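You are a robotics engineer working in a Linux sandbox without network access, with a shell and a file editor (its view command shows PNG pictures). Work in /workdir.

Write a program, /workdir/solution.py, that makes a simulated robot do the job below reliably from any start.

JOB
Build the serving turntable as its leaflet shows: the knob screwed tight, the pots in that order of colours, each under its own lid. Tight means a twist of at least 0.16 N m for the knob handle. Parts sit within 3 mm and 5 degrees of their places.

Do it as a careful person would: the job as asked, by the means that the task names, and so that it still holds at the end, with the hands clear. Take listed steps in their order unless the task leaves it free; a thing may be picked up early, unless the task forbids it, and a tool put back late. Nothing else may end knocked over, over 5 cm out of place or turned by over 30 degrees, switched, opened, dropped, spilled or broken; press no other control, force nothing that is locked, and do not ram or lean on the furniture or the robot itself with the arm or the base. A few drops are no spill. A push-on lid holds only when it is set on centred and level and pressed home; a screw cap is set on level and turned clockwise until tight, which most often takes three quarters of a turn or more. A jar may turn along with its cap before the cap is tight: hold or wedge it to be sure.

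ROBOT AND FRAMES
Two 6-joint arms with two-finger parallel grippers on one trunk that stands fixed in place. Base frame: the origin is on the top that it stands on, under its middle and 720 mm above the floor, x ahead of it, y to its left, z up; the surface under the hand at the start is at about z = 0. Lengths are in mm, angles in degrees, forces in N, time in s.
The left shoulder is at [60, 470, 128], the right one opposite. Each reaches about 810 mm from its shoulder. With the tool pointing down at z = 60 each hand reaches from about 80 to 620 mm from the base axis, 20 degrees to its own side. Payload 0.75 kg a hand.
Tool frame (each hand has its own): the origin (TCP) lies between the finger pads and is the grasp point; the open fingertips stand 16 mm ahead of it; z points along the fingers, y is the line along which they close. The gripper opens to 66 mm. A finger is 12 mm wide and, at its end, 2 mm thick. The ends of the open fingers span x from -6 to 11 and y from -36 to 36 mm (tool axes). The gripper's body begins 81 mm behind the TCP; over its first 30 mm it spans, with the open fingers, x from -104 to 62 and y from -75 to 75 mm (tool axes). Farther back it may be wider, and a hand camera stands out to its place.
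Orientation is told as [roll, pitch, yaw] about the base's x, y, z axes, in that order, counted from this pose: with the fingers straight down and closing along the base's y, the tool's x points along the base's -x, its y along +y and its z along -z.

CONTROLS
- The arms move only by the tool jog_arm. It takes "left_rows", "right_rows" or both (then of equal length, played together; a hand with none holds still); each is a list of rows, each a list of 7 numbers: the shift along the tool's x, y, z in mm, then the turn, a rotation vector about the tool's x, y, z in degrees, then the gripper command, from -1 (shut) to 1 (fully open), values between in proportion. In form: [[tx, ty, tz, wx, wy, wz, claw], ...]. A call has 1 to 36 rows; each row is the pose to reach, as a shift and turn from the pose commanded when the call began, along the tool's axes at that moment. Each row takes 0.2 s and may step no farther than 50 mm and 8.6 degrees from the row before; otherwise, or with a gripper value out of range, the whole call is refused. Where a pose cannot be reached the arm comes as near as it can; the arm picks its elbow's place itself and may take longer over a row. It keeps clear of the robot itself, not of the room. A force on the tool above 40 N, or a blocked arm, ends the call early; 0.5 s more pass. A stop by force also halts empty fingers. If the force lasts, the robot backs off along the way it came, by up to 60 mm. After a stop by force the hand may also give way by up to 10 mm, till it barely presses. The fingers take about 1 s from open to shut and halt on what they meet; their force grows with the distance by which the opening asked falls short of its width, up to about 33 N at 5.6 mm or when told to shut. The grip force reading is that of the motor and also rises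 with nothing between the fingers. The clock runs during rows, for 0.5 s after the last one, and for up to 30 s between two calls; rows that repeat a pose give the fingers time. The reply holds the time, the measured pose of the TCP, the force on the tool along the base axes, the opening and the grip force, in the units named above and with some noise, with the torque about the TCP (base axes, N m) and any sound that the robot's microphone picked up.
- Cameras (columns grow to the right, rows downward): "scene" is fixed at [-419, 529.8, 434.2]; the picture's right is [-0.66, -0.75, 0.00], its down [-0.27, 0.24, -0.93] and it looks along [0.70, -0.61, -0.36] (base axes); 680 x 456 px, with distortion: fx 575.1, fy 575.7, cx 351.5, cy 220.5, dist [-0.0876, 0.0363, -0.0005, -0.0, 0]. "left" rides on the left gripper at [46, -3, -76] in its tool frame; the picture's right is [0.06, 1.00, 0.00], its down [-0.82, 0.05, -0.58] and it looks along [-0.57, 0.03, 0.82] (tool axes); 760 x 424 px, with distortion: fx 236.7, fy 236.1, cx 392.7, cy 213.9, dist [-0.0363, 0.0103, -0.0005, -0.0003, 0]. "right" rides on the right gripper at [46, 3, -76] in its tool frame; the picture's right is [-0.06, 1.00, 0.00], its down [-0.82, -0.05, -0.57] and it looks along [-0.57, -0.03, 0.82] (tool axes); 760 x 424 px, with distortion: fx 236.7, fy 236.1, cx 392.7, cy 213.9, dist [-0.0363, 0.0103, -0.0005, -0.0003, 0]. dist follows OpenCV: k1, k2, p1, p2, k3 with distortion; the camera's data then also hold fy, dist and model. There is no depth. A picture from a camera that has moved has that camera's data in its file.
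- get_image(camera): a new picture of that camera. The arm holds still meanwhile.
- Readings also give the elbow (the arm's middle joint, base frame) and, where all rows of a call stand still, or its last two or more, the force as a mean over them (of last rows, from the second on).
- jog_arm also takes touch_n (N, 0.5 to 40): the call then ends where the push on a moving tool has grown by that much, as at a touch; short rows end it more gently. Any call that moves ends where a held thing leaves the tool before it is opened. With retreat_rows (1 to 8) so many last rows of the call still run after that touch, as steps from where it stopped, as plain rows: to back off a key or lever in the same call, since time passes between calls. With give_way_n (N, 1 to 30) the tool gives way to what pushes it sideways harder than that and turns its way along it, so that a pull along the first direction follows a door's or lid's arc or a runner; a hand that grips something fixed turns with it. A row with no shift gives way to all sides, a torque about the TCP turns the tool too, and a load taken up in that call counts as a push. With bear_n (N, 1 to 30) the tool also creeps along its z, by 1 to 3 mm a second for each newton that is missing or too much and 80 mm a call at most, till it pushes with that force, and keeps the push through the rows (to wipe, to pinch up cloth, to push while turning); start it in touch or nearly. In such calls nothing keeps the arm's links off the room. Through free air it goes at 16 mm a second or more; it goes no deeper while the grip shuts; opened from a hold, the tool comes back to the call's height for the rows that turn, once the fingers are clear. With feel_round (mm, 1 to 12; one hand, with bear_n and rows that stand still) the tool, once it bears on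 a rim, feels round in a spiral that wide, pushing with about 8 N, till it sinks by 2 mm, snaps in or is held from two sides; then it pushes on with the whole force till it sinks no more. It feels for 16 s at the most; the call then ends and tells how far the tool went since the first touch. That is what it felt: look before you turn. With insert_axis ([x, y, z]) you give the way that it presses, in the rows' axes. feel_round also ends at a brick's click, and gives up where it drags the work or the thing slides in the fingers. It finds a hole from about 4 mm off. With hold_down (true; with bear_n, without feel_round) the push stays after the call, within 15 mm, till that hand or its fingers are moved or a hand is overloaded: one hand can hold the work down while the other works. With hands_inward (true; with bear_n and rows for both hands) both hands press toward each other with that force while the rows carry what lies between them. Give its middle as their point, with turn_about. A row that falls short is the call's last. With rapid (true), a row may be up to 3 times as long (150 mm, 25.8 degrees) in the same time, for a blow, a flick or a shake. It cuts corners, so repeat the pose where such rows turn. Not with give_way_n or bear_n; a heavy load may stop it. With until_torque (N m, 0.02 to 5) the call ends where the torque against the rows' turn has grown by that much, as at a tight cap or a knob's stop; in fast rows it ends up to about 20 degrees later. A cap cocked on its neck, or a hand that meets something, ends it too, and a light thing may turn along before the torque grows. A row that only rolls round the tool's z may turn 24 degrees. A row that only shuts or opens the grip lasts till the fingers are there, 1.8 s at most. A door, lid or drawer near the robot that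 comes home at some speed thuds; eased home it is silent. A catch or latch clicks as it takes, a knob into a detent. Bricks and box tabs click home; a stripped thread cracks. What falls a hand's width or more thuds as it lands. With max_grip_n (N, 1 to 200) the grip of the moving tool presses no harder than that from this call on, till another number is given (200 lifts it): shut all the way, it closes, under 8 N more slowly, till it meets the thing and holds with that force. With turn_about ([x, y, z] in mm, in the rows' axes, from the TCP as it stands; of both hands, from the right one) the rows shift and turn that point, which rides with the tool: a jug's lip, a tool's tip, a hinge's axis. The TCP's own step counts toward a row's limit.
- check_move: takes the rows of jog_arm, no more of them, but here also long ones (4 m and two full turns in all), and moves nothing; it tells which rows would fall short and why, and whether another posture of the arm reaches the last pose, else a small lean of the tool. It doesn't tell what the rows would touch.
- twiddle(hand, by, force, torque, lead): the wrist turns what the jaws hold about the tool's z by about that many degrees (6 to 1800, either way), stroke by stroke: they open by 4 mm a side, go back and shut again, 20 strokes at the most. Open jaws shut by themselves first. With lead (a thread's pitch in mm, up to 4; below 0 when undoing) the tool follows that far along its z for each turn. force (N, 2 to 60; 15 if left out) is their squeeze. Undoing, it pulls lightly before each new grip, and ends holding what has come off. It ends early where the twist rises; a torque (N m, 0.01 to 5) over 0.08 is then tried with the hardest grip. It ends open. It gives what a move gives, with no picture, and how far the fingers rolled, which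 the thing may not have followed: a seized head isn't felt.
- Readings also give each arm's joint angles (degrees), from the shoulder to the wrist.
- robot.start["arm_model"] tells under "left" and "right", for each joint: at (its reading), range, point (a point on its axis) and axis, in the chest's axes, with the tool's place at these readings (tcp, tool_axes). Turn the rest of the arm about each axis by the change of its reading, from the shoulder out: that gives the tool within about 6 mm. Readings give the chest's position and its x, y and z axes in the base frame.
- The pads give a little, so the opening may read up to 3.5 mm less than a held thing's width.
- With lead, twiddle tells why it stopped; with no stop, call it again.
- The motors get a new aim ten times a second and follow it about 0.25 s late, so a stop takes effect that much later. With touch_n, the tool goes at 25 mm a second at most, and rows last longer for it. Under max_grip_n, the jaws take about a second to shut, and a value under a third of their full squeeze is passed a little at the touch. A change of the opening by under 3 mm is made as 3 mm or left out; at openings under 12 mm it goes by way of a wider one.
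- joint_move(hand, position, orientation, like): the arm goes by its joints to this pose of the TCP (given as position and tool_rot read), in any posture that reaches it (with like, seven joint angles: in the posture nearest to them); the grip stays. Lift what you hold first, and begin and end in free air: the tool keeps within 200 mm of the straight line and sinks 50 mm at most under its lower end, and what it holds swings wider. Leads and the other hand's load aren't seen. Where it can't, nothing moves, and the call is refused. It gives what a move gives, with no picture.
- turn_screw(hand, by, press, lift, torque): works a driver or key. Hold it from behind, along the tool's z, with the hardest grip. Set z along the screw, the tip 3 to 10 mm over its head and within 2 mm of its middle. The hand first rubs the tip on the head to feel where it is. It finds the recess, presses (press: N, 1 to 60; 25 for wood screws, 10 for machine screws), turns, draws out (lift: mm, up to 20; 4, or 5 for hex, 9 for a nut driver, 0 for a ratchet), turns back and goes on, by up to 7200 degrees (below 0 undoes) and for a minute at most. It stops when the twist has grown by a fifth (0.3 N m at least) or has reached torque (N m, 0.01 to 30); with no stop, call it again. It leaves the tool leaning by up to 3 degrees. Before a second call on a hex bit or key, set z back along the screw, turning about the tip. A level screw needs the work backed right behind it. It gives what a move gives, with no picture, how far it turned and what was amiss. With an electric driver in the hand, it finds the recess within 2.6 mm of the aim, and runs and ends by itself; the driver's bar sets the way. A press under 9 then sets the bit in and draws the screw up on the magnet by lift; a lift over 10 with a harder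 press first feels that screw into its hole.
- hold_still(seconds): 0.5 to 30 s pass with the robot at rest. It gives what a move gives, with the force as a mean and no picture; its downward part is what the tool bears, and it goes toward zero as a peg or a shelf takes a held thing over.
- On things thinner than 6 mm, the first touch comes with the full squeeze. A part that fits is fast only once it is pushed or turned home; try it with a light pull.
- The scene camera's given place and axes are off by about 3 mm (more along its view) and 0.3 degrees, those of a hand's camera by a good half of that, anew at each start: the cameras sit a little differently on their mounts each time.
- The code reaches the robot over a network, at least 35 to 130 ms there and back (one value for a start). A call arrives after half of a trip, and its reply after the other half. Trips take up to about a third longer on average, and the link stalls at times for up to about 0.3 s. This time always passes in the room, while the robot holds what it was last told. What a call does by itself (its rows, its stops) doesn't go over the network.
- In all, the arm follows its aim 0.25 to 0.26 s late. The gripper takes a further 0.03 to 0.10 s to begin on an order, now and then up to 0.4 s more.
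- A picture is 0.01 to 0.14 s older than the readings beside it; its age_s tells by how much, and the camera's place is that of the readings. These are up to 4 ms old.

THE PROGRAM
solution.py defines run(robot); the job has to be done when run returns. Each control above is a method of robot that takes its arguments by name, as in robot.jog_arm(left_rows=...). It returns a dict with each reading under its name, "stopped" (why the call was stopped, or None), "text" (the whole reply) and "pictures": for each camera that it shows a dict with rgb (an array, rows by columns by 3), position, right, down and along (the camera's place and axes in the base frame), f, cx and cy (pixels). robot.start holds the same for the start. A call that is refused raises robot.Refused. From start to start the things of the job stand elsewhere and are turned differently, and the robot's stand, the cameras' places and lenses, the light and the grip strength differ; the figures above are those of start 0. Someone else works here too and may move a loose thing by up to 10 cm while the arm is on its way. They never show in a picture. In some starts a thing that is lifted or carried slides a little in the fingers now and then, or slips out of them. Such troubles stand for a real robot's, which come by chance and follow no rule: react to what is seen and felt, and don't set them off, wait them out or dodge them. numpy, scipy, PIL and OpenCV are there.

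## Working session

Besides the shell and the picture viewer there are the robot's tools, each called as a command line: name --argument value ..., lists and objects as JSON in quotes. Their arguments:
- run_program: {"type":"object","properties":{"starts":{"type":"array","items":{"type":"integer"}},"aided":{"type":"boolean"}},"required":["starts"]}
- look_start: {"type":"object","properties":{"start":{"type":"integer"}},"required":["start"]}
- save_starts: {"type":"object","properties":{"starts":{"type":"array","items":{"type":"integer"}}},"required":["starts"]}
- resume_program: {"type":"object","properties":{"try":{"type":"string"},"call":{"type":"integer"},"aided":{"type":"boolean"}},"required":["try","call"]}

Start 0 reads:
clock: 0.0
left_position: [290.2, 1.0, 215.7]
left_tool_rot: [0.8, 0.4, -0.1]
left_contact_force: [1.1, -2.1, 0.4]
left_ft_torque: [0.09, 0.04, 0.02]
left_grip_width: 66.1
left_finger_force: 0.0
left_joint angles: [63.9, 41.7, 0.0, 28.2, 0.1, 111.0, 63.8]
left_elbow: [168.2, 251.1, 312.0]
right_position: [370.2, -345.2, 291.8]
right_tool_rot: [-0.4, 0.5, 0.0]
right_contact_force: [-0.5, -0.5, -0.5]
right_ft_torque: [-0.01, 0.01, 0.01]
right_grip_width: 66.1
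right_finger_force: 0.0
right_joint angles: [22.0, -3.2, 0.0, 81.5, -0.2, 102.3, 21.9]
right_elbow: [99.9, -453.8, 431.1]
chest position: [0.1, 0.1, 128.1]
chest axes: [[1.0, 0.0, 0.0], [0.0, 1.0, 0.0], [0.0, 0.0, 1.0]]
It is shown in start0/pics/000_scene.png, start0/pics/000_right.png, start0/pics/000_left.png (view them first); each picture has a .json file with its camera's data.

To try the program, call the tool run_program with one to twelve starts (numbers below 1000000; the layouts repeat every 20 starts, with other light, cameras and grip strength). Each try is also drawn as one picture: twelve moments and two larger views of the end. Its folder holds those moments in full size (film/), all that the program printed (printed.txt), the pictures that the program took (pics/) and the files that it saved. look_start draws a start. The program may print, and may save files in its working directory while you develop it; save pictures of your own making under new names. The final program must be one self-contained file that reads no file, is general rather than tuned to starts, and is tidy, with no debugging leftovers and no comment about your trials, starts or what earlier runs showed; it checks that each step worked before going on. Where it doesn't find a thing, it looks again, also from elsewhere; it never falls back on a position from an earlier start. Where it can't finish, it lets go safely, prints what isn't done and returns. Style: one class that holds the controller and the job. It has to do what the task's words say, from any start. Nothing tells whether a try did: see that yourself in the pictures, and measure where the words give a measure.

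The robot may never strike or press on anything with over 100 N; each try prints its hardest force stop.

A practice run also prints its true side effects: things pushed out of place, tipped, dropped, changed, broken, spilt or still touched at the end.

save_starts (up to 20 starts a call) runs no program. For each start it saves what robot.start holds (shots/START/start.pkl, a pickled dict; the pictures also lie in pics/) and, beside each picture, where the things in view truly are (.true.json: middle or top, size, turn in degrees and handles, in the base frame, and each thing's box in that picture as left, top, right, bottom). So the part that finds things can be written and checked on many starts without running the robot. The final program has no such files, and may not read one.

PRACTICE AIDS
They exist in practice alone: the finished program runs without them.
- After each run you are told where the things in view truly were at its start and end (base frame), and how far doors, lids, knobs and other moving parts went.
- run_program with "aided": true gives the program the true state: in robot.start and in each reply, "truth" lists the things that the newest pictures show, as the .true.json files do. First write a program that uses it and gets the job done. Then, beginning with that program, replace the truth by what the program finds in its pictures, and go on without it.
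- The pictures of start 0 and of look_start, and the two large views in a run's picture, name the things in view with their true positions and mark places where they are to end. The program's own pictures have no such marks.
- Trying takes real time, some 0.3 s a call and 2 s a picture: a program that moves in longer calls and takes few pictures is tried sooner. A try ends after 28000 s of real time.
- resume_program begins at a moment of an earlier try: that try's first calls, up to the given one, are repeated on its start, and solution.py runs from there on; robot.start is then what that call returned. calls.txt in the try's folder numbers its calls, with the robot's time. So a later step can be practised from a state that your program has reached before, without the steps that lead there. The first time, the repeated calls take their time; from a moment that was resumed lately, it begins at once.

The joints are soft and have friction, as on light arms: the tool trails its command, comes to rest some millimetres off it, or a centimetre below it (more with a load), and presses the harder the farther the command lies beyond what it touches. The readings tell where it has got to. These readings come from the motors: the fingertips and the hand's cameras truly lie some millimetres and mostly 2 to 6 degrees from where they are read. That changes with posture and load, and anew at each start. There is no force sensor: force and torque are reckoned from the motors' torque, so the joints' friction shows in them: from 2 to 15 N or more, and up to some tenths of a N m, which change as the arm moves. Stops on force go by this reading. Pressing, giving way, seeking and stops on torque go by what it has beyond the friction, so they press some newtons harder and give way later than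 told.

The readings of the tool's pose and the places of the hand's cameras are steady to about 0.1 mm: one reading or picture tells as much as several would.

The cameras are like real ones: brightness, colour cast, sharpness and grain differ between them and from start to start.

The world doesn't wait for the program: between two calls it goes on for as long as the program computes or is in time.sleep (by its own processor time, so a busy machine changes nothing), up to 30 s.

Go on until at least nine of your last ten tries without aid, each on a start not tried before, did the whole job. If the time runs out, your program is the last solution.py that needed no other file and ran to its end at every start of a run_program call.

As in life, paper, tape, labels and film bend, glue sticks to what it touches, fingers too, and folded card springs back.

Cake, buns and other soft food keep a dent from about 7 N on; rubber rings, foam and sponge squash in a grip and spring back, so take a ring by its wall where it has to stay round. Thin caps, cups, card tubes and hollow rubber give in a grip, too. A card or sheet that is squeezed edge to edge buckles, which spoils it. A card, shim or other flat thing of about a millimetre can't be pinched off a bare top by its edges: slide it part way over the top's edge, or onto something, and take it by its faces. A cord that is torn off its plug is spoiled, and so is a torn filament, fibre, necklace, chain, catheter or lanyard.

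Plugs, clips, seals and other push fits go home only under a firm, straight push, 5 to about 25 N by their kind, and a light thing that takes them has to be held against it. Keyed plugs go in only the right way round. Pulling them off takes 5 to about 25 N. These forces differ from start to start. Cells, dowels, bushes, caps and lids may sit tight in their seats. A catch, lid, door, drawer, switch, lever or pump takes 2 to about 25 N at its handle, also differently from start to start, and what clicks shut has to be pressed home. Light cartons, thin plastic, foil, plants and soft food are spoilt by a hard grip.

```bash
cd /workdir; ls -laR . | head -50; cat start0/pics/*.json; nproc; free -g; python3 -V
```

```text
.:
total 16
drwxr-xr-x  4 agent agent 4096 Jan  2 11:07 .
drwxr-xr-x 22 root  root  4096 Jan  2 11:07 ..
drwxr-xr-x  2 agent agent 4096 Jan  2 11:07 pics
drwxr-xr-x  3 agent agent 4096 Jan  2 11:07 start0

./pics:
total 8
drwxr-xr-x 2 agent agent 4096 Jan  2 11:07 .
drwxr-xr-x 4 agent agent 4096 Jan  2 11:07 ..

./start0:
total 12
drwxr-xr-x 3 agent agent 4096 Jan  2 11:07 .
drwxr-xr-x 4 agent agent 4096 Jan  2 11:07 ..
drwxr-xr-x 2 agent agent 4096 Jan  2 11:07 pics

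./start0/pics:
total 1236
drwxr-xr-x 2 agent agent   4096 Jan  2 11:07 .
drwxr-xr-x 3 agent agent   4096 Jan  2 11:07 ..
-rw-r--r-- 1 agent agent    273 Jan  1  1970 000_left.json
-rw-r--r-- 1 agent agent 394702 Jan  1  1970 000_left.png
-rw-r--r-- 1 agent agent    278 Jan  1  1970 000_right.json
-rw-r--r-- 1 agent agent 414531 Jan  1  1970 000_right.png
-rw-r--r-- 1 agent agent    273 Jan  1  1970 000_scene.json
-rw-r--r-- 1 agent agent 426524 Jan  1  1970 000_scene.png
{"position": [243.6, -2.3, 291.5], "right": [-0.0593, 0.9982, 0.0143], "down": [0.8206, 0.0405, 0.5701], "along": [0.5685, 0.0455, -0.8215], "f": 236.7, "cx": 392.7, "cy": 213.9, "fy": 236.1, "dist": [-0.0363, 0.0103, -0.0005, -0.0003, 0], "model": "radial", "age_s": 0.04}{"position": [324.8, -341.7, 368.5], "right": [0.0583, 0.9983, -0.0073], "down": [0.8219, -0.0438, 0.5679], "along": [0.5666, -0.0392, -0.8231], "f": 236.7, "cx": 392.7, "cy": 213.9, "fy": 236.1, "dist": [-0.0363, 0.0103, -0.0005, -0.0003, 0], "model": "radial", "age_s": 0.032}{"position": [-419.0, 529.8, 434.2], "right": [-0.6571, -0.7538, 0.0], "down": [-0.2721, 0.2373, -0.9325], "along": [0.7029, -0.6128, -0.361], "f": 575.1, "cx": 351.5, "cy": 220.5, "fy": 575.7, "dist": [-0.0876, 0.0363, -0.0005, -0.0, 0], "model": "radial", "age_s": 0.103}2
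               total        used        free      shared  buff/cache   available
Mem:               3           0           3           0           0           3
Swap:              0           0           0
Python 3.13.15
```

View /workdir/start0/pics/000_scene.png

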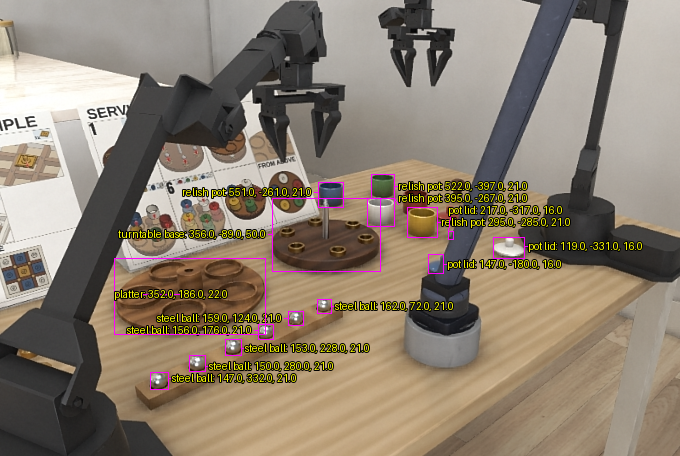

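View /workdir/start0/pics/000_left.png

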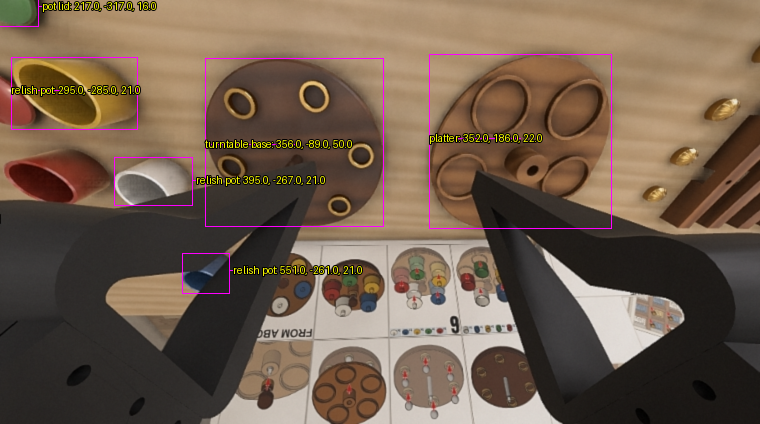

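View /workdir/start0/pics/000_right.png

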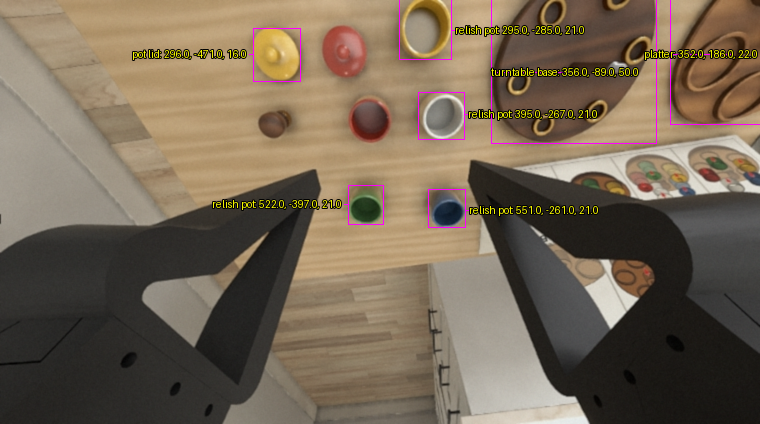

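save_starts --starts '[0,1,2,3,4,5,6,7,8,9,10,11,12,13,14,15,16,17,18,19]'

```text
shots/0: start.pkl, pics/000_scene.true.json, pics/000_right.true.json, pics/000_left.true.json
shots/1: start.pkl, pics/000_scene.true.json, pics/000_right.true.json, pics/000_left.true.json
shots/2: start.pkl, pics/000_scene.true.json, pics/000_right.true.json, pics/000_left.true.json
shots/3: start.pkl, pics/000_scene.true.json, pics/000_right.true.json, pics/000_left.true.json
shots/4: start.pkl, pics/000_scene.true.json, pics/000_right.true.json, pics/000_left.true.json
shots/5: start.pkl, pics/000_scene.true.json, pics/000_right.true.json, pics/000_left.true.json
shots/6: start.pkl, pics/000_scene.true.json, pics/000_right.true.json, pics/000_left.true.json
shots/7: start.pkl, pics/000_scene.true.json, pics/000_right.true.json, pics/000_left.true.json
shots/8: start.pkl, pics/000_scene.true.json, pics/000_right.true.json, pics/000_left.true.json
shots/9: start.pkl, pics/000_scene.true.json, pics/000_right.true.json, pics/000_left.true.json
shots/10: start.pkl, pics/000_scene.true.json, pics/000_right.true.json, pics/000_left.true.json
shots/11: start.pkl, pics/000_scene.true.json, pics/000_right.true.json, pics/000_left.true.json
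shots/12: start.pkl, pics/000_scene.true.json, pics/000_right.true.json, pics/000_left.true.json
shots/13: start.pkl, pics/000_scene.true.json, pics/000_right.true.json, pics/000_left.true.json
shots/14: start.pkl, pics/000_scene.true.json, pics/000_right.true.json, pics/000_left.true.json
shots/15: start.pkl, pics/000_scene.true.json, pics/000_right.true.json, pics/000_left.true.json
shots/16: start.pkl, pics/000_scene.true.json, pics/000_right.true.json, pics/000_left.true.json
shots/17: start.pkl, pics/000_scene.true.json, pics/000_right.true.json, pics/000_left.true.json
shots/18: start.pkl, pics/000_scene.true.json, pics/000_right.true.json, pics/000_left.true.json
shots/19: start.pkl, pics/000_scene.true.json, pics/000_right.true.json, pics/000_left.true.json
```

look_start --start 1

```text
clock: 0.0
left_position: [351.3, 47.2, 215.5]
left_tool_rot: [0.8, 0.4, -0.1]
left_contact_force: [-0.9, 1.4, -1.7]
left_ft_torque: [-0.04, -0.02, 0.01]
left_grip_width: 66.0
left_finger_force: 0.2
left_joint angles: [55.5, 37.1, 0.0, 36.8, 0.0, 107.1, 55.3]
left_elbow: [189.9, 281.9, 331.9]
right_position: [295.6, -195.3, 306.5]
right_tool_rot: [-0.4, 0.5, 0.0]
right_contact_force: [0.4, -0.3, 0.6]
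right_ft_torque: [-0.01, 0.04, 0.05]
right_grip_width: 66.0
right_finger_force: 0.0
right_joint angles: [49.3, 3.1, 0.0, 71.1, 0.1, 106.5, 49.3]
right_elbow: [109.0, -413.1, 423.9]
chest position: [0.1, 0.1, 128.0]
chest axes: [[1.0, -0.0002, 0.0], [0.0002, 1.0, 0.0], [0.0, 0.0, 1.0]]
pictures: runs/002_start1/pics/000_scene.png, runs/002_start1/pics/000_right.png, runs/002_start1/pics/000_left.png
```

```bash
cd /workdir; ls -la shots/0 shots/0/pics; for c in scene left right; do python3 -m json.tool --compact shots/0/pics/000_$c.true.json; echo; done; python3 -c "
import pickle
s=pickle.load(open('shots/0/start.pkl','rb'))
for k,v in s.items():
    if k=='pictures':
        for c,p in v.items(): print(c,{a:(b if a!='rgb' else b.shape) for a,b in p.items()})
    else: print(k,':',v)
"; pip list 2>/dev/null
```

```text
shots/0:
total 2816
drwxr-xr-x  3 agent agent    4096 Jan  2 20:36 .
drwxr-xr-x 22 agent agent    4096 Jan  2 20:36 ..
drwxr-xr-x  2 agent agent    4096 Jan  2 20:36 pics
-rw-r--r--  1 agent agent 2868645 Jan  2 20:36 start.pkl

shots/0/pics:
total 1264
drwxr-xr-x 2 agent agent   4096 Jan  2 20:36 .
drwxr-xr-x 3 agent agent   4096 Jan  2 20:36 ..
-rw-r--r-- 1 agent agent    273 Jan  1  1970 000_left.json
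-rw-r--r-- 1 agent agent 406950 Jan  1  1970 000_left.png
-rw-r--r-- 1 agent agent   2383 Jan  1  1970 000_left.true.json
-rw-r--r-- 1 agent agent    278 Jan  1  1970 000_right.json
-rw-r--r-- 1 agent agent 425517 Jan  1  1970 000_right.png
-rw-r--r-- 1 agent agent   2412 Jan  1  1970 000_right.true.json
-rw-r--r-- 1 agent agent    273 Jan  1  1970 000_scene.json
-rw-r--r-- 1 agent agent 423174 Jan  1  1970 000_scene.png
-rw-r--r-- 1 agent agent   2650 Jan  1  1970 000_scene.true.json
{"time_s":0.0,"things":[{"name":"turntable base","centre":[356.0,-89.0,50.0],"size":[200.0,200.0,99.0],"yaw":-83.0,"tilt":0,"foot_top_z":[0.0,99.0],"box":[272,198,380,271]},{"name":"steel ball","centre":[147.0,332.0,21.0],"size":[20.0,20.0,20.0],"yaw":-87.0,"tilt":0,"foot_top_z":[11.0,31.0],"box":[150,372,168,389]},{"name":"steel ball","centre":[150.0,280.0,21.0],"size":[20.0,20.0,20.0],"yaw":-87.0,"tilt":0,"foot_top_z":[11.0,31.0],"box":[189,355,205,371]},{"name":"steel ball","centre":[153.0,228.0,21.0],"size":[20.0,20.0,20.0],"yaw":-87.0,"tilt":0,"foot_top_z":[11.0,31.0],"box":[225,339,241,355]},{"name":"steel ball","centre":[156.0,176.0,21.0],"size":[20.0,20.0,20.0],"yaw":-87.0,"tilt":0,"foot_top_z":[11.0,31.0],"box":[258,324,273,339]},{"name":"steel ball","centre":[159.0,124.0,21.0],"size":[20.0,20.0,20.0],"yaw":-87.0,"tilt":0,"foot_top_z":[11.0,31.0],"box":[288,311,303,325]},{"name":"steel ball","centre":[162.0,72.0,21.0],"size":[20.0,20.0,20.0],"yaw":-87.0,"tilt":0,"foot_top_z":[11.0,31.0],"box":[317,299,331,313]},{"name":"platter","centre":[352.0,186.0,22.0],"size":[227.0,229.0,44.0],"yaw":-89.0,"tilt":0,"foot_top_z":[0.0,44.0],"box":[114,258,265,334]},{"name":"relish pot","centre":[395.0,-267.0,21.0],"size":[56.0,56.0,42.0],"yaw":-108.0,"tilt":0,"foot_top_z":[0.0,42.0],"box":[367,198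,394,226]},{"name":"pot lid","centre":[119.0,-331.0,16.0],"size":[56.0,56.0,31.0],"yaw":-123.0,"tilt":0,"foot_top_z":[0.0,31.0],"box":[493,237,524,258]},{"name":"relish pot","centre":[551.0,-261.0,21.0],"size":[56.0,56.0,42.0],"yaw":-115.0,"tilt":0,"foot_top_z":[0.0,42.0],"box":[318,182,343,207]},{"name":"pot lid","centre":[147.0,-180.0,16.0],"size":[56.0,56.0,31.0],"yaw":-119.0,"tilt":0,"foot_top_z":[0.0,31.0],"box":[428,254,443,273]},{"name":"relish pot","centre":[295.0,-285.0,21.0],"size":[56.0,56.0,42.0],"yaw":-97.0,"tilt":0,"foot_top_z":[0.0,42.0],"box":[407,207,437,237]},{"name":"pot lid","centre":[296.0,-471.0,16.0],"size":[56.0,56.0,31.0],"yaw":-117.0,"tilt":0,"foot_top_z":[0.0,31.0]},{"name":"relish pot","centre":[522.0,-397.0,21.0],"size":[56.0,56.0,42.0],"yaw":-111.0,"tilt":0,"foot_top_z":[0.0,42.0],"box":[371,174,394,198]},{"name":"pot lid","centre":[217.0,-317.0,16.0],"size":[56.0,56.0,31.0],"yaw":-87.0,"tilt":0,"foot_top_z":[0.0,31.0],"box":[448,231,453,239]}]}

{"time_s":0.0,"things":[{"name":"turntable base","centre":[356.0,-89.0,50.0],"size":[200.0,200.0,99.0],"yaw":-83.0,"tilt":0,"foot_top_z":[0.0,99.0],"box":[205,58,383,226]},{"name":"steel ball","centre":[147.0,332.0,21.0],"size":[20.0,20.0,20.0],"yaw":-87.0,"tilt":0,"foot_top_z":[11.0,31.0]},{"name":"steel ball","centre":[150.0,280.0,21.0],"size":[20.0,20.0,20.0],"yaw":-87.0,"tilt":0,"foot_top_z":[11.0,31.0]},{"name":"steel ball","centre":[153.0,228.0,21.0],"size":[20.0,20.0,20.0],"yaw":-87.0,"tilt":0,"foot_top_z":[11.0,31.0]},{"name":"steel ball","centre":[156.0,176.0,21.0],"size":[20.0,20.0,20.0],"yaw":-87.0,"tilt":0,"foot_top_z":[11.0,31.0]},{"name":"steel ball","centre":[159.0,124.0,21.0],"size":[20.0,20.0,20.0],"yaw":-87.0,"tilt":0,"foot_top_z":[11.0,31.0]},{"name":"steel ball","centre":[162.0,72.0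,21.0],"size":[20.0,20.0,20.0],"yaw":-87.0,"tilt":0,"foot_top_z":[11.0,31.0]},{"name":"platter","centre":[352.0,186.0,22.0],"size":[227.0,229.0,44.0],"yaw":-89.0,"tilt":0,"foot_top_z":[0.0,44.0],"box":[429,54,611,228]},{"name":"relish pot","centre":[395.0,-267.0,21.0],"size":[56.0,56.0,42.0],"yaw":-108.0,"tilt":0,"foot_top_z":[0.0,42.0],"box":[114,157,192,205]},{"name":"pot lid","centre":[119.0,-331.0,16.0],"size":[56.0,56.0,31.0],"yaw":-123.0,"tilt":0,"foot_top_z":[0.0,31.0]},{"name":"relish pot","centre":[551.0,-261.0,21.0],"size":[56.0,56.0,42.0],"yaw":-115.0,"tilt":0,"foot_top_z":[0.0,42.0],"box":[182,253,229,293]},{"name":"pot lid","centre":[147.0,-180.0,16.0],"size":[56.0,56.0,31.0],"yaw":-119.0,"tilt":0,"foot_top_z":[0.0,31.0]},{"name":"relish pot","centre":[295.0,-285.0,21.0],"size":[56.0,56.0,42.0],"yaw":-97.0,"tilt":0,"foot_top_z":[0.0,42.0],"box":[11,57,137,129]},{"name":"pot lid","centre":[296.0,-471.0,16.0],"size":[56.0,56.0,31.0],"yaw":-117.0,"tilt":0,"foot_top_z":[0.0,31.0]},{"name":"relish pot","centre":[522.0,-397.0,21.0],"size":[56.0,56.0,42.0],"yaw":-111.0,"tilt":0,"foot_top_z":[0.0,42.0]},{"name":"pot lid","centre":[217.0,-317.0,16.0],"size":[56.0,56.0,31.0],"yaw":-87.0,"tilt":0,"foot_top_z":[0.0,31.0],"box":[-12,-10,38,26]}]}

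{"time_s":0.0,"things":[{"name":"turntable base","centre":[356.0,-89.0,50.0],"size":[200.0,200.0,99.0],"yaw":-83.0,"tilt":0,"foot_top_z":[0.0,99.0],"box":[491,-2,656,143]},{"name":"steel ball","centre":[147.0,332.0,21.0],"size":[20.0,20.0,20.0],"yaw":-87.0,"tilt":0,"foot_top_z":[11.0,31.0]},{"name":"steel ball","centre":[150.0,280.0,21.0],"size":[20.0,20.0,20.0],"yaw":-87.0,"tilt":0,"foot_top_z":[11.0,31.0]},{"name":"steel ball","centre":[153.0,228.0,21.0],"size":[20.0,20.0,20.0],"yaw":-87.0,"tilt":0,"foot_top_z":[11.0,31.0]},{"name":"steel ball","centre":[156.0,176.0,21.0],"size":[20.0,20.0,20.0],"yaw":-87.0,"tilt":0,"foot_top_z":[11.0,31.0]},{"name":"steel ball","centre":[159.0,124.0,21.0],"size":[20.0,20.0,20.0],"yaw":-87.0,"tilt":0,"foot_top_z":[11.0,31.0]},{"name":"steel ball","centre":[162.0,72.0,21.0],"size":[20.0,20.0,20.0],"yaw":-87.0,"tilt":0,"foot_top_z":[11.0,31.0]},{"name":"platter","centre":[352.0,186.0,22.0],"size":[227.0,229.0,44.0],"yaw":-89.0,"tilt":0,"foot_top_z":[0.0,44.0],"box":[670,-10,796,124]},{"name":"relish pot","centre":[395.0,-267.0,21.0],"size":[56.0,56.0,42.0],"yaw":-108.0,"tilt":0,"foot_top_z":[0.0,42.0],"box":[418,92,464,139]},{"name":"pot lid","centre":[119.0,-331.0,16.0],"size":[56.0,56.0,31.0],"yaw":-123.0,"tilt":0,"foot_top_z":[0.0,31.0]},{"name":"relish pot","centre":[551.0,-261.0,21.0],"size":[56.0,56.0,42.0],"yaw":-115.0,"tilt":0,"foot_top_z":[0.0,42.0],"box":[428,189,465,227]},{"name":"pot lid","centre":[147.0,-180.0,16.0],"size":[56.0,56.0,31.0],"yaw":-119.0,"tilt":0,"foot_top_z":[0.0,31.0]},{"name":"relish pot","centre":[295.0,-285.0,21.0],"size":[56.0,56.0,42.0],"yaw":-97.0,"tilt":0,"foot_top_z":[0.0,42.0],"box":[399,-2,451,59]},{"name":"pot lid","centre":[296.0,-471.0,16.0],"size":[56.0,56.0,31.0],"yaw":-117.0,"tilt":0,"foot_top_z":[0.0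,31.0],"box":[253,28,300,81]},{"name":"relish pot","centre":[522.0,-397.0,21.0],"size":[56.0,56.0,42.0],"yaw":-111.0,"tilt":0,"foot_top_z":[0.0,42.0],"box":[348,185,383,224]},{"name":"pot lid","centre":[217.0,-317.0,16.0],"size":[56.0,56.0,31.0],"yaw":-87.0,"tilt":0,"foot_top_z":[0.0,31.0]}]}

stopped : None
text : clock: 0.0
left_position: [290.2, 1.0, 215.7]
left_tool_rot: [0.8, 0.4, -0.1]
left_contact_force: [1.1, -2.1, 0.4]
left_ft_torque: [0.09, 0.04, 0.02]
left_grip_width: 66.1
left_finger_force: 0.0
left_joint angles: [63.9, 41.7, 0.0, 28.2, 0.1, 111.0, 63.8]
left_elbow: [168.2, 251.1, 312.0]
right_position: [370.2, -345.2, 291.8]
right_tool_rot: [-0.4, 0.5, 0.0]
right_contact_force: [-0.5, -0.5, -0.5]
right_ft_torque: [-0.01, 0.01, 0.01]
right_grip_width: 66.1
right_finger_force: 0.0
right_joint angles: [22.0, -3.2, 0.0, 81.5, -0.2, 102.3, 21.9]
right_elbow: [99.9, -453.8, 431.1]
chest position: [0.1, 0.1, 128.1]
chest axes: [[1.0, 0.0, 0.0], [0.0, 1.0, 0.0], [0.0, 0.0, 1.0]]
clock : 0.0
left_position : [290.2, 1.0, 215.7]
left_tool_rot : [0.8, 0.4, -0.1]
left_contact_force : [1.1, -2.1, 0.4]
left_ft_torque : [0.09, 0.04, 0.02]
left_grip_width : 66.1
left_finger_force : 0.0
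left_joint angles : [63.9, 41.7, 0.0, 28.2, 0.1, 111.0, 63.8]
left_elbow : [168.2, 251.1, 312.0]
right_position : [370.2, -345.2, 291.8]
right_tool_rot : [-0.4, 0.5, 0.0]
right_contact_force : [-0.5, -0.5, -0.5]
right_ft_torque : [-0.01, 0.01, 0.01]
right_grip_width : 66.1
right_finger_force : 0.0
right_joint angles : [22.0, -3.2, 0.0, 81.5, -0.2, 102.3, 21.9]
right_elbow : [99.9, -453.8, 431.1]
chest position : [0.1, 0.1, 128.1]
chest axes : [[1.0, 0.0, 0.0], [0.0, 1.0, 0.0], [0.0, 0.0, 1.0]]
scene {'position': array([-419. ,  529.8,  434.2]), 'right': array([-0.6571, -0.7538,  0.    ]), 'down': array([-0.2721,  0.2373, -0.9325]), 'along': array([ 0.7029, -0.6128, -0.361 ]), 'f': 575.1, 'cx': 351.5, 'cy': 220.5, 'fy': 575.7, 'dist': array([-0.0876,  0.0363, -0.0005, -0.    ,  0.    ]), 'model': 'radial', 'age_s': 0.103, 'rgb': (456, 680, 3)}
right {'position': array([ 324.8, -341.7,  368.5]), 'right': array([ 0.0583,  0.9983, -0.0073]), 'down': array([ 0.8219, -0.0438,  0.5679]), 'along': array([ 0.5666, -0.0392, -0.8231]), 'f': 236.7, 'cx': 392.7, 'cy': 213.9, 'fy': 236.1, 'dist': array([-0.0363,  0.0103, -0.0005, -0.0003,  0.    ]), 'model': 'radial', 'age_s': 0.032, 'rgb': (424, 760, 3)}
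left {'position': array([243.6,  -2.3, 291.5]), 'right': array([-0.0593,  0.9982,  0.0143]), 'down': array([0.8206, 0.0405, 0.5701]), 'along': array([ 0.5685,  0.0455, -0.8215]), 'f': 236.7, 'cx': 392.7, 'cy': 213.9, 'fy': 236.1, 'dist': array([-0.0363,  0.0103, -0.0005, -0.0003,  0.    ]), 'model': 'radial', 'age_s': 0.04, 'rgb': (424, 760, 3)}
arm_model : {'left': {'at': [63.85, 41.71, 0.0, 28.17, 0.05, 111.02, 63.75], 'range': [[-175.0, 175.0], [-104.0, 70.0], [0.0, 0.0], [2.0, 178.0], [-175.0, 175.0], [-105.0, 126.0], [-175.0, 175.0]], 'point': [[60.0, 470.0, -48.0], [60.0, 470.0, 0.0], [60.0, 470.0, 0.0], [167.6, 250.9, 184.4], [250.3, 82.3, 253.2], [291.7, -2.0, 287.6], [290.9, -0.5, 182.8]], 'axis': [[0.0, 0.0, -1.0], [0.8977, 0.4407, 0.0], [0.0, 0.0, 0.0], [0.8977, 0.4407, 0.0], [-0.4138, 0.8429, -0.344], [0.8978, 0.4404, -0.0009], [0.0077, -0.0137, 0.9999]], 'slides': [False, False, False, False, False, False, False], 'tcp': [290.2, 0.8, 87.8], 'tool_axes': [[-1.0, 0.0012, 0.0069], [0.0013, 0.9999, 0.0137], [-0.0069, 0.0137, -0.9999]]}, 'right': {'at': [21.99, -3.2, 0.0, 81.54, -0.16, 102.34, 21.88], 'range': [[-175.0, 175.0], [-104.0, 70.0], [0.0, 0.0], [2.0, 178.0], [-175.0, 175.0], [-105.0, 126.0], [-175.0, 175.0]], 'point': [[60.0, -470.0, -48.0], [60.0, -470.0, 0.0], [60.0, -470.0, 0.0], [99.6, -454.0, 302.9], [281.2, -380.7, 343.3], [372.0, -344.0, 363.6], [371.0, -344.7, 258.8]], 'axis': [[0.0, 0.0, 1.0], [-0.3745, 0.9272, 0.0], [0.0, 0.0, 0.0], [-0.3745, 0.9272, 0.0], [0.9081, 0.3667, 0.2022], [-0.3739, 0.9275, -0.0028], [-0.0099, -0.007, -0.9999]], 'slides': [False, False, False, False, False, False, False], 'tcp': [370.1, -345.4, 163.8], 'tool_axes': [[-1.0, -0.0006, 0.0091], [-0.0006, 1.0, -0.007], [-0.0091, -0.007, -0.9999]]}}
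```

View /workdir/runs/002_start1/pics/000_scene.png

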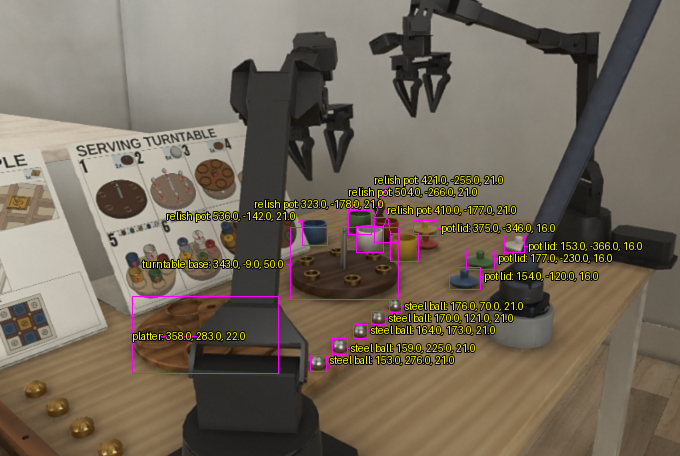

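```bash
cd /workdir; mkdir -p dev view; cat > dev/tab.py <<'E'
import json,pickle
for s in range(20):
    t=json.load(open(f'shots/{s}/pics/000_scene.true.json'))['things']
    st=pickle.load(open(f'shots/{s}/start.pkl','rb'))
    print('---',s,'L',st['left_position'],'R',st['right_position'],'scene',st['pictures']['scene']['position'], st['pictures']['scene']['rgb'].shape, st['pictures']['left']['rgb'].shape,st['pictures']['left']['f'], st['chest position'])
    d={}
    for x in t: d.setdefault(x['name'],[]).append(x)
    for n,l in d.items():
        print('  ',n,l[0]['size'],l[0]['foot_top_z'],[(int(x['centre'][0]),int(x['centre'][1])) for x in l], l[0]['yaw'], [k for k in l[0] if k not in('name','centre','size','yaw','tilt','foot_top_z','box')])
E
python3 dev/tab.py
python3 - <<'E'
import cv2,numpy as np
for cam in ['scene','left','right']:
  for k in range(0,20,10):
    ims=[cv2.imread(f'/workdir/shots/{s}/pics/000_{cam}.png') for s in range(k,k+10)]
    ims=[cv2.putText(cv2.resize(i,(680,int(680*i.shape[0]/i.shape[1]))),str(k+j),(10,30),0,1,(0,0,255),2) for j,i in enumerate(ims)]
    h=max(i.shape[0] for i in ims)
    ims=[cv2.copyMakeBorder(i,0,h-i.shape[0],0,0,0) for i in ims]+[np.zeros((h,680,3),np.uint8)]*2
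    cv2.imwrite(f'/workdir/view/m_{cam}_{k}.jpg',np.vstack([np.hstack(ims[r*3:r*3+3]) for r in range(4)]))
E
```

```text
--- 0 L [290.2, 1.0, 215.7] R [370.2, -345.2, 291.8] scene [-419.   529.8  434.2] (456, 680, 3) (424, 760, 3) 236.7 [0.1, 0.1, 128.1]
   turntable base [200.0, 200.0, 99.0] [0.0, 99.0] [(356, -89)] -83.0 []
   steel ball [20.0, 20.0, 20.0] [11.0, 31.0] [(147, 332), (150, 280), (153, 228), (156, 176), (159, 124), (162, 72)] -87.0 []
   platter [227.0, 229.0, 44.0] [0.0, 44.0] [(352, 186)] -89.0 []
   relish pot [56.0, 56.0, 42.0] [0.0, 42.0] [(395, -267), (551, -261), (295, -285), (522, -397)] -108.0 []
   pot lid [56.0, 56.0, 31.0] [0.0, 31.0] [(119, -331), (147, -180), (296, -471), (217, -317)] -123.0 []
--- 1 L [351.3, 47.2, 215.5] R [295.6, -195.3, 306.5] scene [-289.2  762.4  400.5] (456, 680, 3) (424, 760, 3) 236.7 [0.1, 0.1, 128.0]
   turntable base [200.0, 200.0, 99.0] [0.0, 99.0] [(343, -9)] -100.0 []
   steel ball [20.0, 20.0, 20.0] [11.0, 31.0] [(153, 276), (159, 225), (164, 173), (170, 121), (176, 70)] -84.0 []
   platter [227.0, 229.0, 44.0] [0.0, 44.0] [(358, 283)] -97.0 []
   relish pot [56.0, 56.0, 42.0] [0.0, 42.0] [(410, -177), (536, -142), (323, -178), (504, -266), (421, -255)] -81.0 []
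   pot lid [56.0, 56.0, 31.0] [0.0, 31.0] [(153, -366), (154, -120), (375, -346), (177, -230)] -86.0 []
--- 2 L [290.1, 11.2, 215.0] R [316.5, -333.2, 306.5] scene [-459.6  950.   639. ] (456, 680, 3) (424, 760, 3) 236.7 [-0.1, -0.1, 128.0]
   turntable base [200.0, 200.0, 99.0] [0.0, 99.0] [(317, -62)] -90.0 []
   steel ball [20.0, 20.0, 20.0] [11.0, 31.0] [(169, 245), (170, 193), (172, 141), (173, 89)] -88.0 []
   platter [227.0, 229.0, 44.0] [0.0, 44.0] [(346, 252)] -78.0 []
   relish pot [56.0, 56.0, 42.0] [0.0, 42.0] [(403, -227), (508, -231), (296, -218), (522, -345), (405, -327)] -107.0 []
   pot lid [56.0, 56.0, 31.0] [0.0, 31.0] [(97, -290), (145, -124), (348, -412), (219, -350), (307, -317)] -112.0 []
--- 3 L [350.9, 47.3, 215.9] R [286.5, -208.0, 285.2] scene [-283.2 -658.7  433.5] (456, 680, 3) (424, 760, 3) 236.7 [-0.1, -0.2, 127.8]
   turntable base [200.0, 200.0, 99.0] [0.0, 99.0] [(351, -13)] -93.0 []
   steel ball [20.0, 20.0, 20.0] [11.0, 31.0] [(189, 362), (186, 310), (184, 258), (181, 206), (178, 154), (176, 102)] -93.0 []
   platter [227.0, 229.0, 44.0] [0.0, 44.0] [(352, 272)] -82.0 []
   relish pot [56.0, 56.0, 42.0] [0.0, 42.0] [(411, -179), (500, -179), (326, -176), (590, -197)] -99.0 []
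   pot lid [56.0, 56.0, 31.0] [0.0, 31.0] [(111, -326), (190, -109), (238, -375), (231, -272)] -105.0 []
--- 4 L [290.2, 5.0, 215.7] R [314.0, -277.1, 328.1] scene [-335.3 -724.3  470.9] (456, 680, 3) (424, 760, 3) 236.7 [0.1, 0.1, 128.0]
   turntable base [200.0, 200.0, 99.0] [0.0, 99.0] [(341, -70)] -89.0 []
   steel ball [20.0, 20.0, 20.0] [11.0, 31.0] [(168, 356), (174, 304), (180, 252), (186, 201), (192, 149), (198, 97)] -83.0 []
   platter [227.0, 229.0, 44.0] [0.0, 44.0] [(359, 209)] -85.0 []
   relish pot [56.0, 56.0, 42.0] [0.0, 42.0] [(395, -224), (490, -220), (304, -220), (507, -294)] -73.0 []
   pot lid [56.0, 56.0, 31.0] [0.0, 31.0] [(200, -405), (92, -113), (384, -421), (219, -243)] -112.0 []
--- 5 L [342.2, 93.5, 244.9] R [438.9, -359.7, 217.4] scene [-277.4  655.2  521.9] (456, 680, 3) (424, 760, 3) 236.7 [0.0, -0.1, 128.0]
   turntable base [200.0, 200.0, 99.0] [0.0, 99.0] [(322, 10)] -94.0 []
   steel ball [20.0, 20.0, 20.0] [11.0, 31.0] [(108, 308), (111, 256), (114, 204), (117, 152), (120, 100), (123, 48)] -87.0 []
   platter [227.0, 229.0, 44.0] [0.0, 44.0] [(279, 255)] -91.0 []
   relish pot [56.0, 56.0, 42.0] [0.0, 42.0] [(386, -148), (467, -186), (306, -179), (604, -213)] -93.0 []
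   pot lid [56.0, 56.0, 31.0] [0.0, 31.0] [(186, -351), (124, -151), (402, -382), (125, -246)] -69.0 []
--- 6 L [343.0, 89.5, 245.5] R [336.1, -248.9, 264.9] scene [-540.4 1020.4  496.4] (456, 680, 3) (424, 760, 3) 236.7 [-0.1, -0.1, 128.0]
   turntable base [200.0, 200.0, 99.0] [0.0, 99.0] [(331, -21)] -93.0 []
   steel ball [20.0, 20.0, 20.0] [11.0, 31.0] [(123, 312), (112, 261), (100, 210), (89, 160), (77, 109)] -103.0 []
   platter [227.0, 229.0, 44.0] [0.0, 44.0] [(345, 291)] -101.0 []
   relish pot [56.0, 56.0, 42.0] [0.0, 42.0] [(415, -185), (493, -172), (297, -178), (527, -271), (427, -274)] -95.0 []
   pot lid [56.0, 56.0, 31.0] [0.0, 31.0] [(95, -317), (118, -140), (225, -376), (209, -284)] -106.0 []
--- 7 L [349.9, 56.5, 216.0] R [372.0, -252.1, 217.9] scene [ -14.3   66.3 1069.5] (456, 680, 3) (424, 760, 3) 236.7 [-0.1, 0.1, 127.9]
   turntable base [200.0, 200.0, 99.0] [0.0, 99.0] [(345, 4)] -80.0 []
   steel ball [20.0, 20.0, 20.0] [11.0, 31.0] [(92, 324), (105, 274), (119, 224), (133, 174), (147, 124), (161, 74)] -75.0 []
   platter [227.0, 229.0, 44.0] [0.0, 44.0] [(334, 270)] -95.0 []
   relish pot [56.0, 56.0, 42.0] [0.0, 42.0] [(401, -177), (526, -144), (303, -159), (516, -251)] -84.0 []
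   pot lid [56.0, 56.0, 31.0] [0.0, 31.0] [(142, -361), (123, -46), (236, -365), (142, -169)] -94.0 []
--- 8 L [339.9, 102.0, 216.5] R [361.3, -262.5, 217.7] scene [ 65.9 884.3 459.5] (456, 680, 3) (424, 760, 3) 236.7 [0.1, 0.1, 128.0]
   turntable base [200.0, 200.0, 99.0] [0.0, 99.0] [(305, -5)] -77.0 []
   steel ball [20.0, 20.0, 20.0] [11.0, 31.0] [(194, 442), (192, 390), (190, 338), (188, 286), (186, 234), (184, 182)] -92.0 []
   platter [227.0, 229.0, 44.0] [0.0, 44.0] [(357, 284)] -92.0 []
   relish pot [56.0, 56.0, 42.0] [0.0, 42.0] [(412, -176), (523, -180), (325, -181), (605, -177)] -88.0 []
   pot lid [56.0, 56.0, 31.0] [0.0, 31.0] [(93, -288), (241, -186), (284, -372), (222, -280)] -110.0 []
--- 9 L [289.4, 19.6, 215.8] R [285.3, -343.7, 273.0] scene [-670.2  820.8  537.6] (456, 680, 3) (424, 760, 3) 236.7 [-0.0, -0.1, 128.0]
   turntable base [200.0, 200.0, 99.0] [0.0, 99.0] [(275, -95)] -86.0 []
   steel ball [20.0, 20.0, 20.0] [11.0, 31.0] [(158, 340), (165, 289), (171, 237), (178, 186), (185, 134), (192, 83)] -82.0 []
   platter [227.0, 229.0, 44.0] [0.0, 44.0] [(350, 177)] -87.0 []
   relish pot [56.0, 56.0, 42.0] [0.0, 42.0] [(407, -253), (436, -154), (323, -274), (489, -342)] -90.0 []
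   pot lid [56.0, 56.0, 31.0] [0.0, 31.0] [(196, -445), (162, -263), (291, -442), (161, -356)] -101.0 []
--- 10 L [353.1, 34.4, 216.1] R [269.8, -230.6, 335.2] scene [-585.8  961.6  516.2] (456, 680, 3) (424, 760, 3) 236.7 [-0.1, -0.0, 128.1]
   turntable base [200.0, 200.0, 99.0] [0.0, 99.0] [(345, -5)] -78.0 []
   steel ball [20.0, 20.0, 20.0] [11.0, 31.0] [(94, 288), (103, 237), (112, 186), (121, 135), (131, 83), (140, 32)] -80.0 []
   platter [227.0, 229.0, 44.0] [0.0, 44.0] [(333, 285)] -79.0 []
   relish pot [56.0, 56.0, 42.0] [0.0, 42.0] [(390, -170), (528, -149), (315, -170), (509, -267), (409, -267)] -91.0 []
   pot lid [56.0, 56.0, 31.0] [0.0, 31.0] [(208, -340), (235, -183), (363, -376)] -74.0 []
--- 11 L [343.8, 87.0, 216.2] R [392.9, -251.0, 217.5] scene [  20.5  158.  1055. ] (456, 680, 3) (424, 760, 3) 236.7 [-0.1, -0.1, 127.9]
   turntable base [200.0, 200.0, 99.0] [0.0, 99.0] [(369, -4)] -90.0 []
   steel ball [20.0, 20.0, 20.0] [11.0, 31.0] [(159, 305), (167, 254), (175, 202), (183, 151), (191, 100), (199, 48)] -81.0 []
   platter [227.0, 229.0, 44.0] [0.0, 44.0] [(352, 270)] -89.0 []
   relish pot [56.0, 56.0, 42.0] [0.0, 42.0] [(399, -178), (540, -176), (298, -179), (510, -278)] -74.0 []
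   pot lid [56.0, 56.0, 31.0] [0.0, 31.0] [(146, -352), (152, -122), (239, -373), (186, -255)] -54.0 []
--- 12 L [395.9, 469.8, 204.1] R [373.0, -398.9, 312.2] scene [   7.7 -882.7  552.3] (456, 680, 3) (424, 760, 3) 236.7 [0.2, 0.1, 128.2]
   turntable base [200.0, 200.0, 99.0] [0.0, 99.0] [(350, -75)] -89.0 []
   steel ball [20.0, 20.0, 20.0] [11.0, 31.0] [(169, 351), (172, 299), (176, 248), (180, 196), (183, 144), (187, 92)] -86.0 []
   platter [227.0, 229.0, 44.0] [0.0, 44.0] [(341, 161)] -90.0 []
   relish pot [56.0, 56.0, 42.0] [0.0, 42.0] [(414, -259), (519, -265), (324, -268), (552, -357)] -94.0 []
   pot lid [56.0, 56.0, 31.0] [0.0, 31.0] [(211, -459), (169, -274), (299, -478), (210, -371)] -124.0 []
--- 13 L [353.6, 29.1, 215.5] R [354.3, -222.9, 217.4] scene [-541.7 1027.3  462.4] (456, 680, 3) (424, 760, 3) 236.7 [-0.1, -0.1, 128.2]
   turntable base [200.0, 200.0, 99.0] [0.0, 99.0] [(327, -3)] -86.0 []
   steel ball [20.0, 20.0, 20.0] [11.0, 31.0] [(133, 306), (132, 254), (130, 202), (128, 150), (126, 98)] -92.0 []
   platter [227.0, 229.0, 44.0] [0.0, 44.0] [(351, 310)] -85.0 []
   relish pot [56.0, 56.0, 42.0] [0.0, 42.0] [(409, -170), (499, -183), (315, -172), (533, -284), (401, -280)] -64.0 []
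   pot lid [56.0, 56.0, 31.0] [0.0, 31.0] [(109, -70), (222, -373), (229, -253), (206, -164)] -52.0 []
--- 14 L [351.0, 53.4, 216.3] R [302.2, -185.8, 278.6] scene [ -156.9 -1132.    661.5] (456, 680, 3) (424, 760, 3) 236.7 [0.1, -0.0, 128.0]
   turntable base [200.0, 200.0, 99.0] [0.0, 99.0] [(350, 2)] -90.0 []
   steel ball [20.0, 20.0, 20.0] [11.0, 31.0] [(204, 292), (184, 244), (164, 196), (143, 148), (123, 100), (103, 52)] -113.0 []
   platter [227.0, 229.0, 44.0] [0.0, 44.0] [(370, 259)] -90.0 []
   relish pot [56.0, 56.0, 42.0] [0.0, 42.0] [(383, -174), (488, -182), (298, -166), (523, -275), (391, -277)] -91.0 []
   pot lid [56.0, 56.0, 31.0] [0.0, 31.0] [(143, -77), (247, -380), (207, -192)] -66.0 []
--- 15 L [352.4, 40.2, 215.7] R [297.9, -192.2, 255.0] scene [-555.   963.3  640.6] (456, 680, 3) (424, 760, 3) 236.7 [-0.0, -0.1, 127.8]
   turntable base [200.0, 200.0, 99.0] [0.0, 99.0] [(322, 6)] -95.0 []
   steel ball [20.0, 20.0, 20.0] [11.0, 31.0] [(22, 326), (46, 280), (71, 235), (96, 189), (120, 143), (145, 97)] -62.0 []
   platter [227.0, 229.0, 44.0] [0.0, 44.0] [(338, 277)] -78.0 []
   relish pot [56.0, 56.0, 42.0] [0.0, 42.0] [(397, -153), (488, -187), (295, -182), (499, -291)] -87.0 []
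   pot lid [56.0, 56.0, 31.0] [0.0, 31.0] [(198, -389), (133, -150), (297, -378), (168, -246)] -92.0 []
--- 16 L [279.4, 80.0, 271.2] R [290.1, -203.6, 291.9] scene [ -80.   290.5 1440.7] (456, 680, 3) (424, 760, 3) 236.7 [-0.1, 0.1, 128.0]
   turntable base [200.0, 200.0, 99.0] [0.0, 99.0] [(361, 9)] -94.0 []
   steel ball [20.0, 20.0, 20.0] [11.0, 31.0] [(141, 321), (127, 270), (113, 220), (99, 170), (86, 120), (72, 70)] -105.0 []
   platter [227.0, 229.0, 44.0] [0.0, 44.0] [(324, 273)] -74.0 []
   relish pot [56.0, 56.0, 42.0] [0.0, 42.0] [(395, -163), (507, -166), (297, -148), (514, -300)] -81.0 []
   pot lid [56.0, 56.0, 31.0] [0.0, 31.0] [(130, -269), (193, -73), (213, -367), (170, -168)] -95.0 []
--- 17 L [289.9, 10.4, 215.6] R [345.2, -407.3, 282.6] scene [  47.8 -121.6 1081. ] (456, 680, 3) (424, 760, 3) 236.7 [-0.1, -0.2, 128.0]
   turntable base [200.0, 200.0, 99.0] [0.0, 99.0] [(285, -87)] -92.0 []
   steel ball [20.0, 20.0, 20.0] [11.0, 31.0] [(166, 318), (175, 267), (183, 215), (191, 164), (200, 113), (208, 62)] -81.0 []
   platter [227.0, 229.0, 44.0] [0.0, 44.0] [(366, 191)] -89.0 []
   relish pot [56.0, 56.0, 42.0] [0.0, 42.0] [(400, -254), (487, -285), (313, -264), (568, -350)] -58.0 []
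   pot lid [56.0, 56.0, 31.0] [0.0, 31.0] [(214, -485), (170, -265), (342, -495), (217, -358)] -82.0 []
--- 18 L [342.7, 89.5, 216.4] R [350.5, -228.2, 217.2] scene [ 46.6 813.9 431.5] (456, 680, 3) (424, 760, 3) 236.7 [-0.1, 0.1, 127.9]
   turntable base [200.0, 200.0, 99.0] [0.0, 99.0] [(340, -5)] -86.0 []
   steel ball [20.0, 20.0, 20.0] [11.0, 31.0] [(195, 325), (196, 274), (197, 222), (198, 170), (199, 118), (199, 66)] -89.0 []
   platter [227.0, 229.0, 44.0] [0.0, 44.0] [(360, 259)] -86.0 []
   relish pot [56.0, 56.0, 42.0] [0.0, 42.0] [(405, -162), (526, -174), (302, -159), (484, -274), (391, -272)] -72.0 []
   pot lid [56.0, 56.0, 31.0] [0.0, 31.0] [(125, -256), (117, -96), (323, -394)] -99.0 []
--- 19 L [339.6, 101.5, 217.0] R [289.1, -205.2, 283.4] scene [-397.4  603.5  393.1] (456, 680, 3) (424, 760, 3) 236.7 [-0.1, 0.1, 127.9]
   turntable base [200.0, 200.0, 99.0] [0.0, 99.0] [(367, 16)] -97.0 []
   steel ball [20.0, 20.0, 20.0] [11.0, 31.0] [(211, 292), (197, 242), (183, 192), (169, 142), (155, 92), (141, 42)] -106.0 []
   platter [227.0, 229.0, 44.0] [0.0, 44.0] [(370, 259)] -90.0 []
   relish pot [56.0, 56.0, 42.0] [0.0, 42.0] [(418, -165), (490, -170), (342, -148), (533, -270)] -88.0 []
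   pot lid [56.0, 56.0, 31.0] [0.0, 31.0] [(172, -358), (232, -155), (265, -350), (118, -145)] -122.0 []
```

View /workdir/view/m_scene_0.jpg

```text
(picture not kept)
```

View /workdir/view/m_scene_10.jpg

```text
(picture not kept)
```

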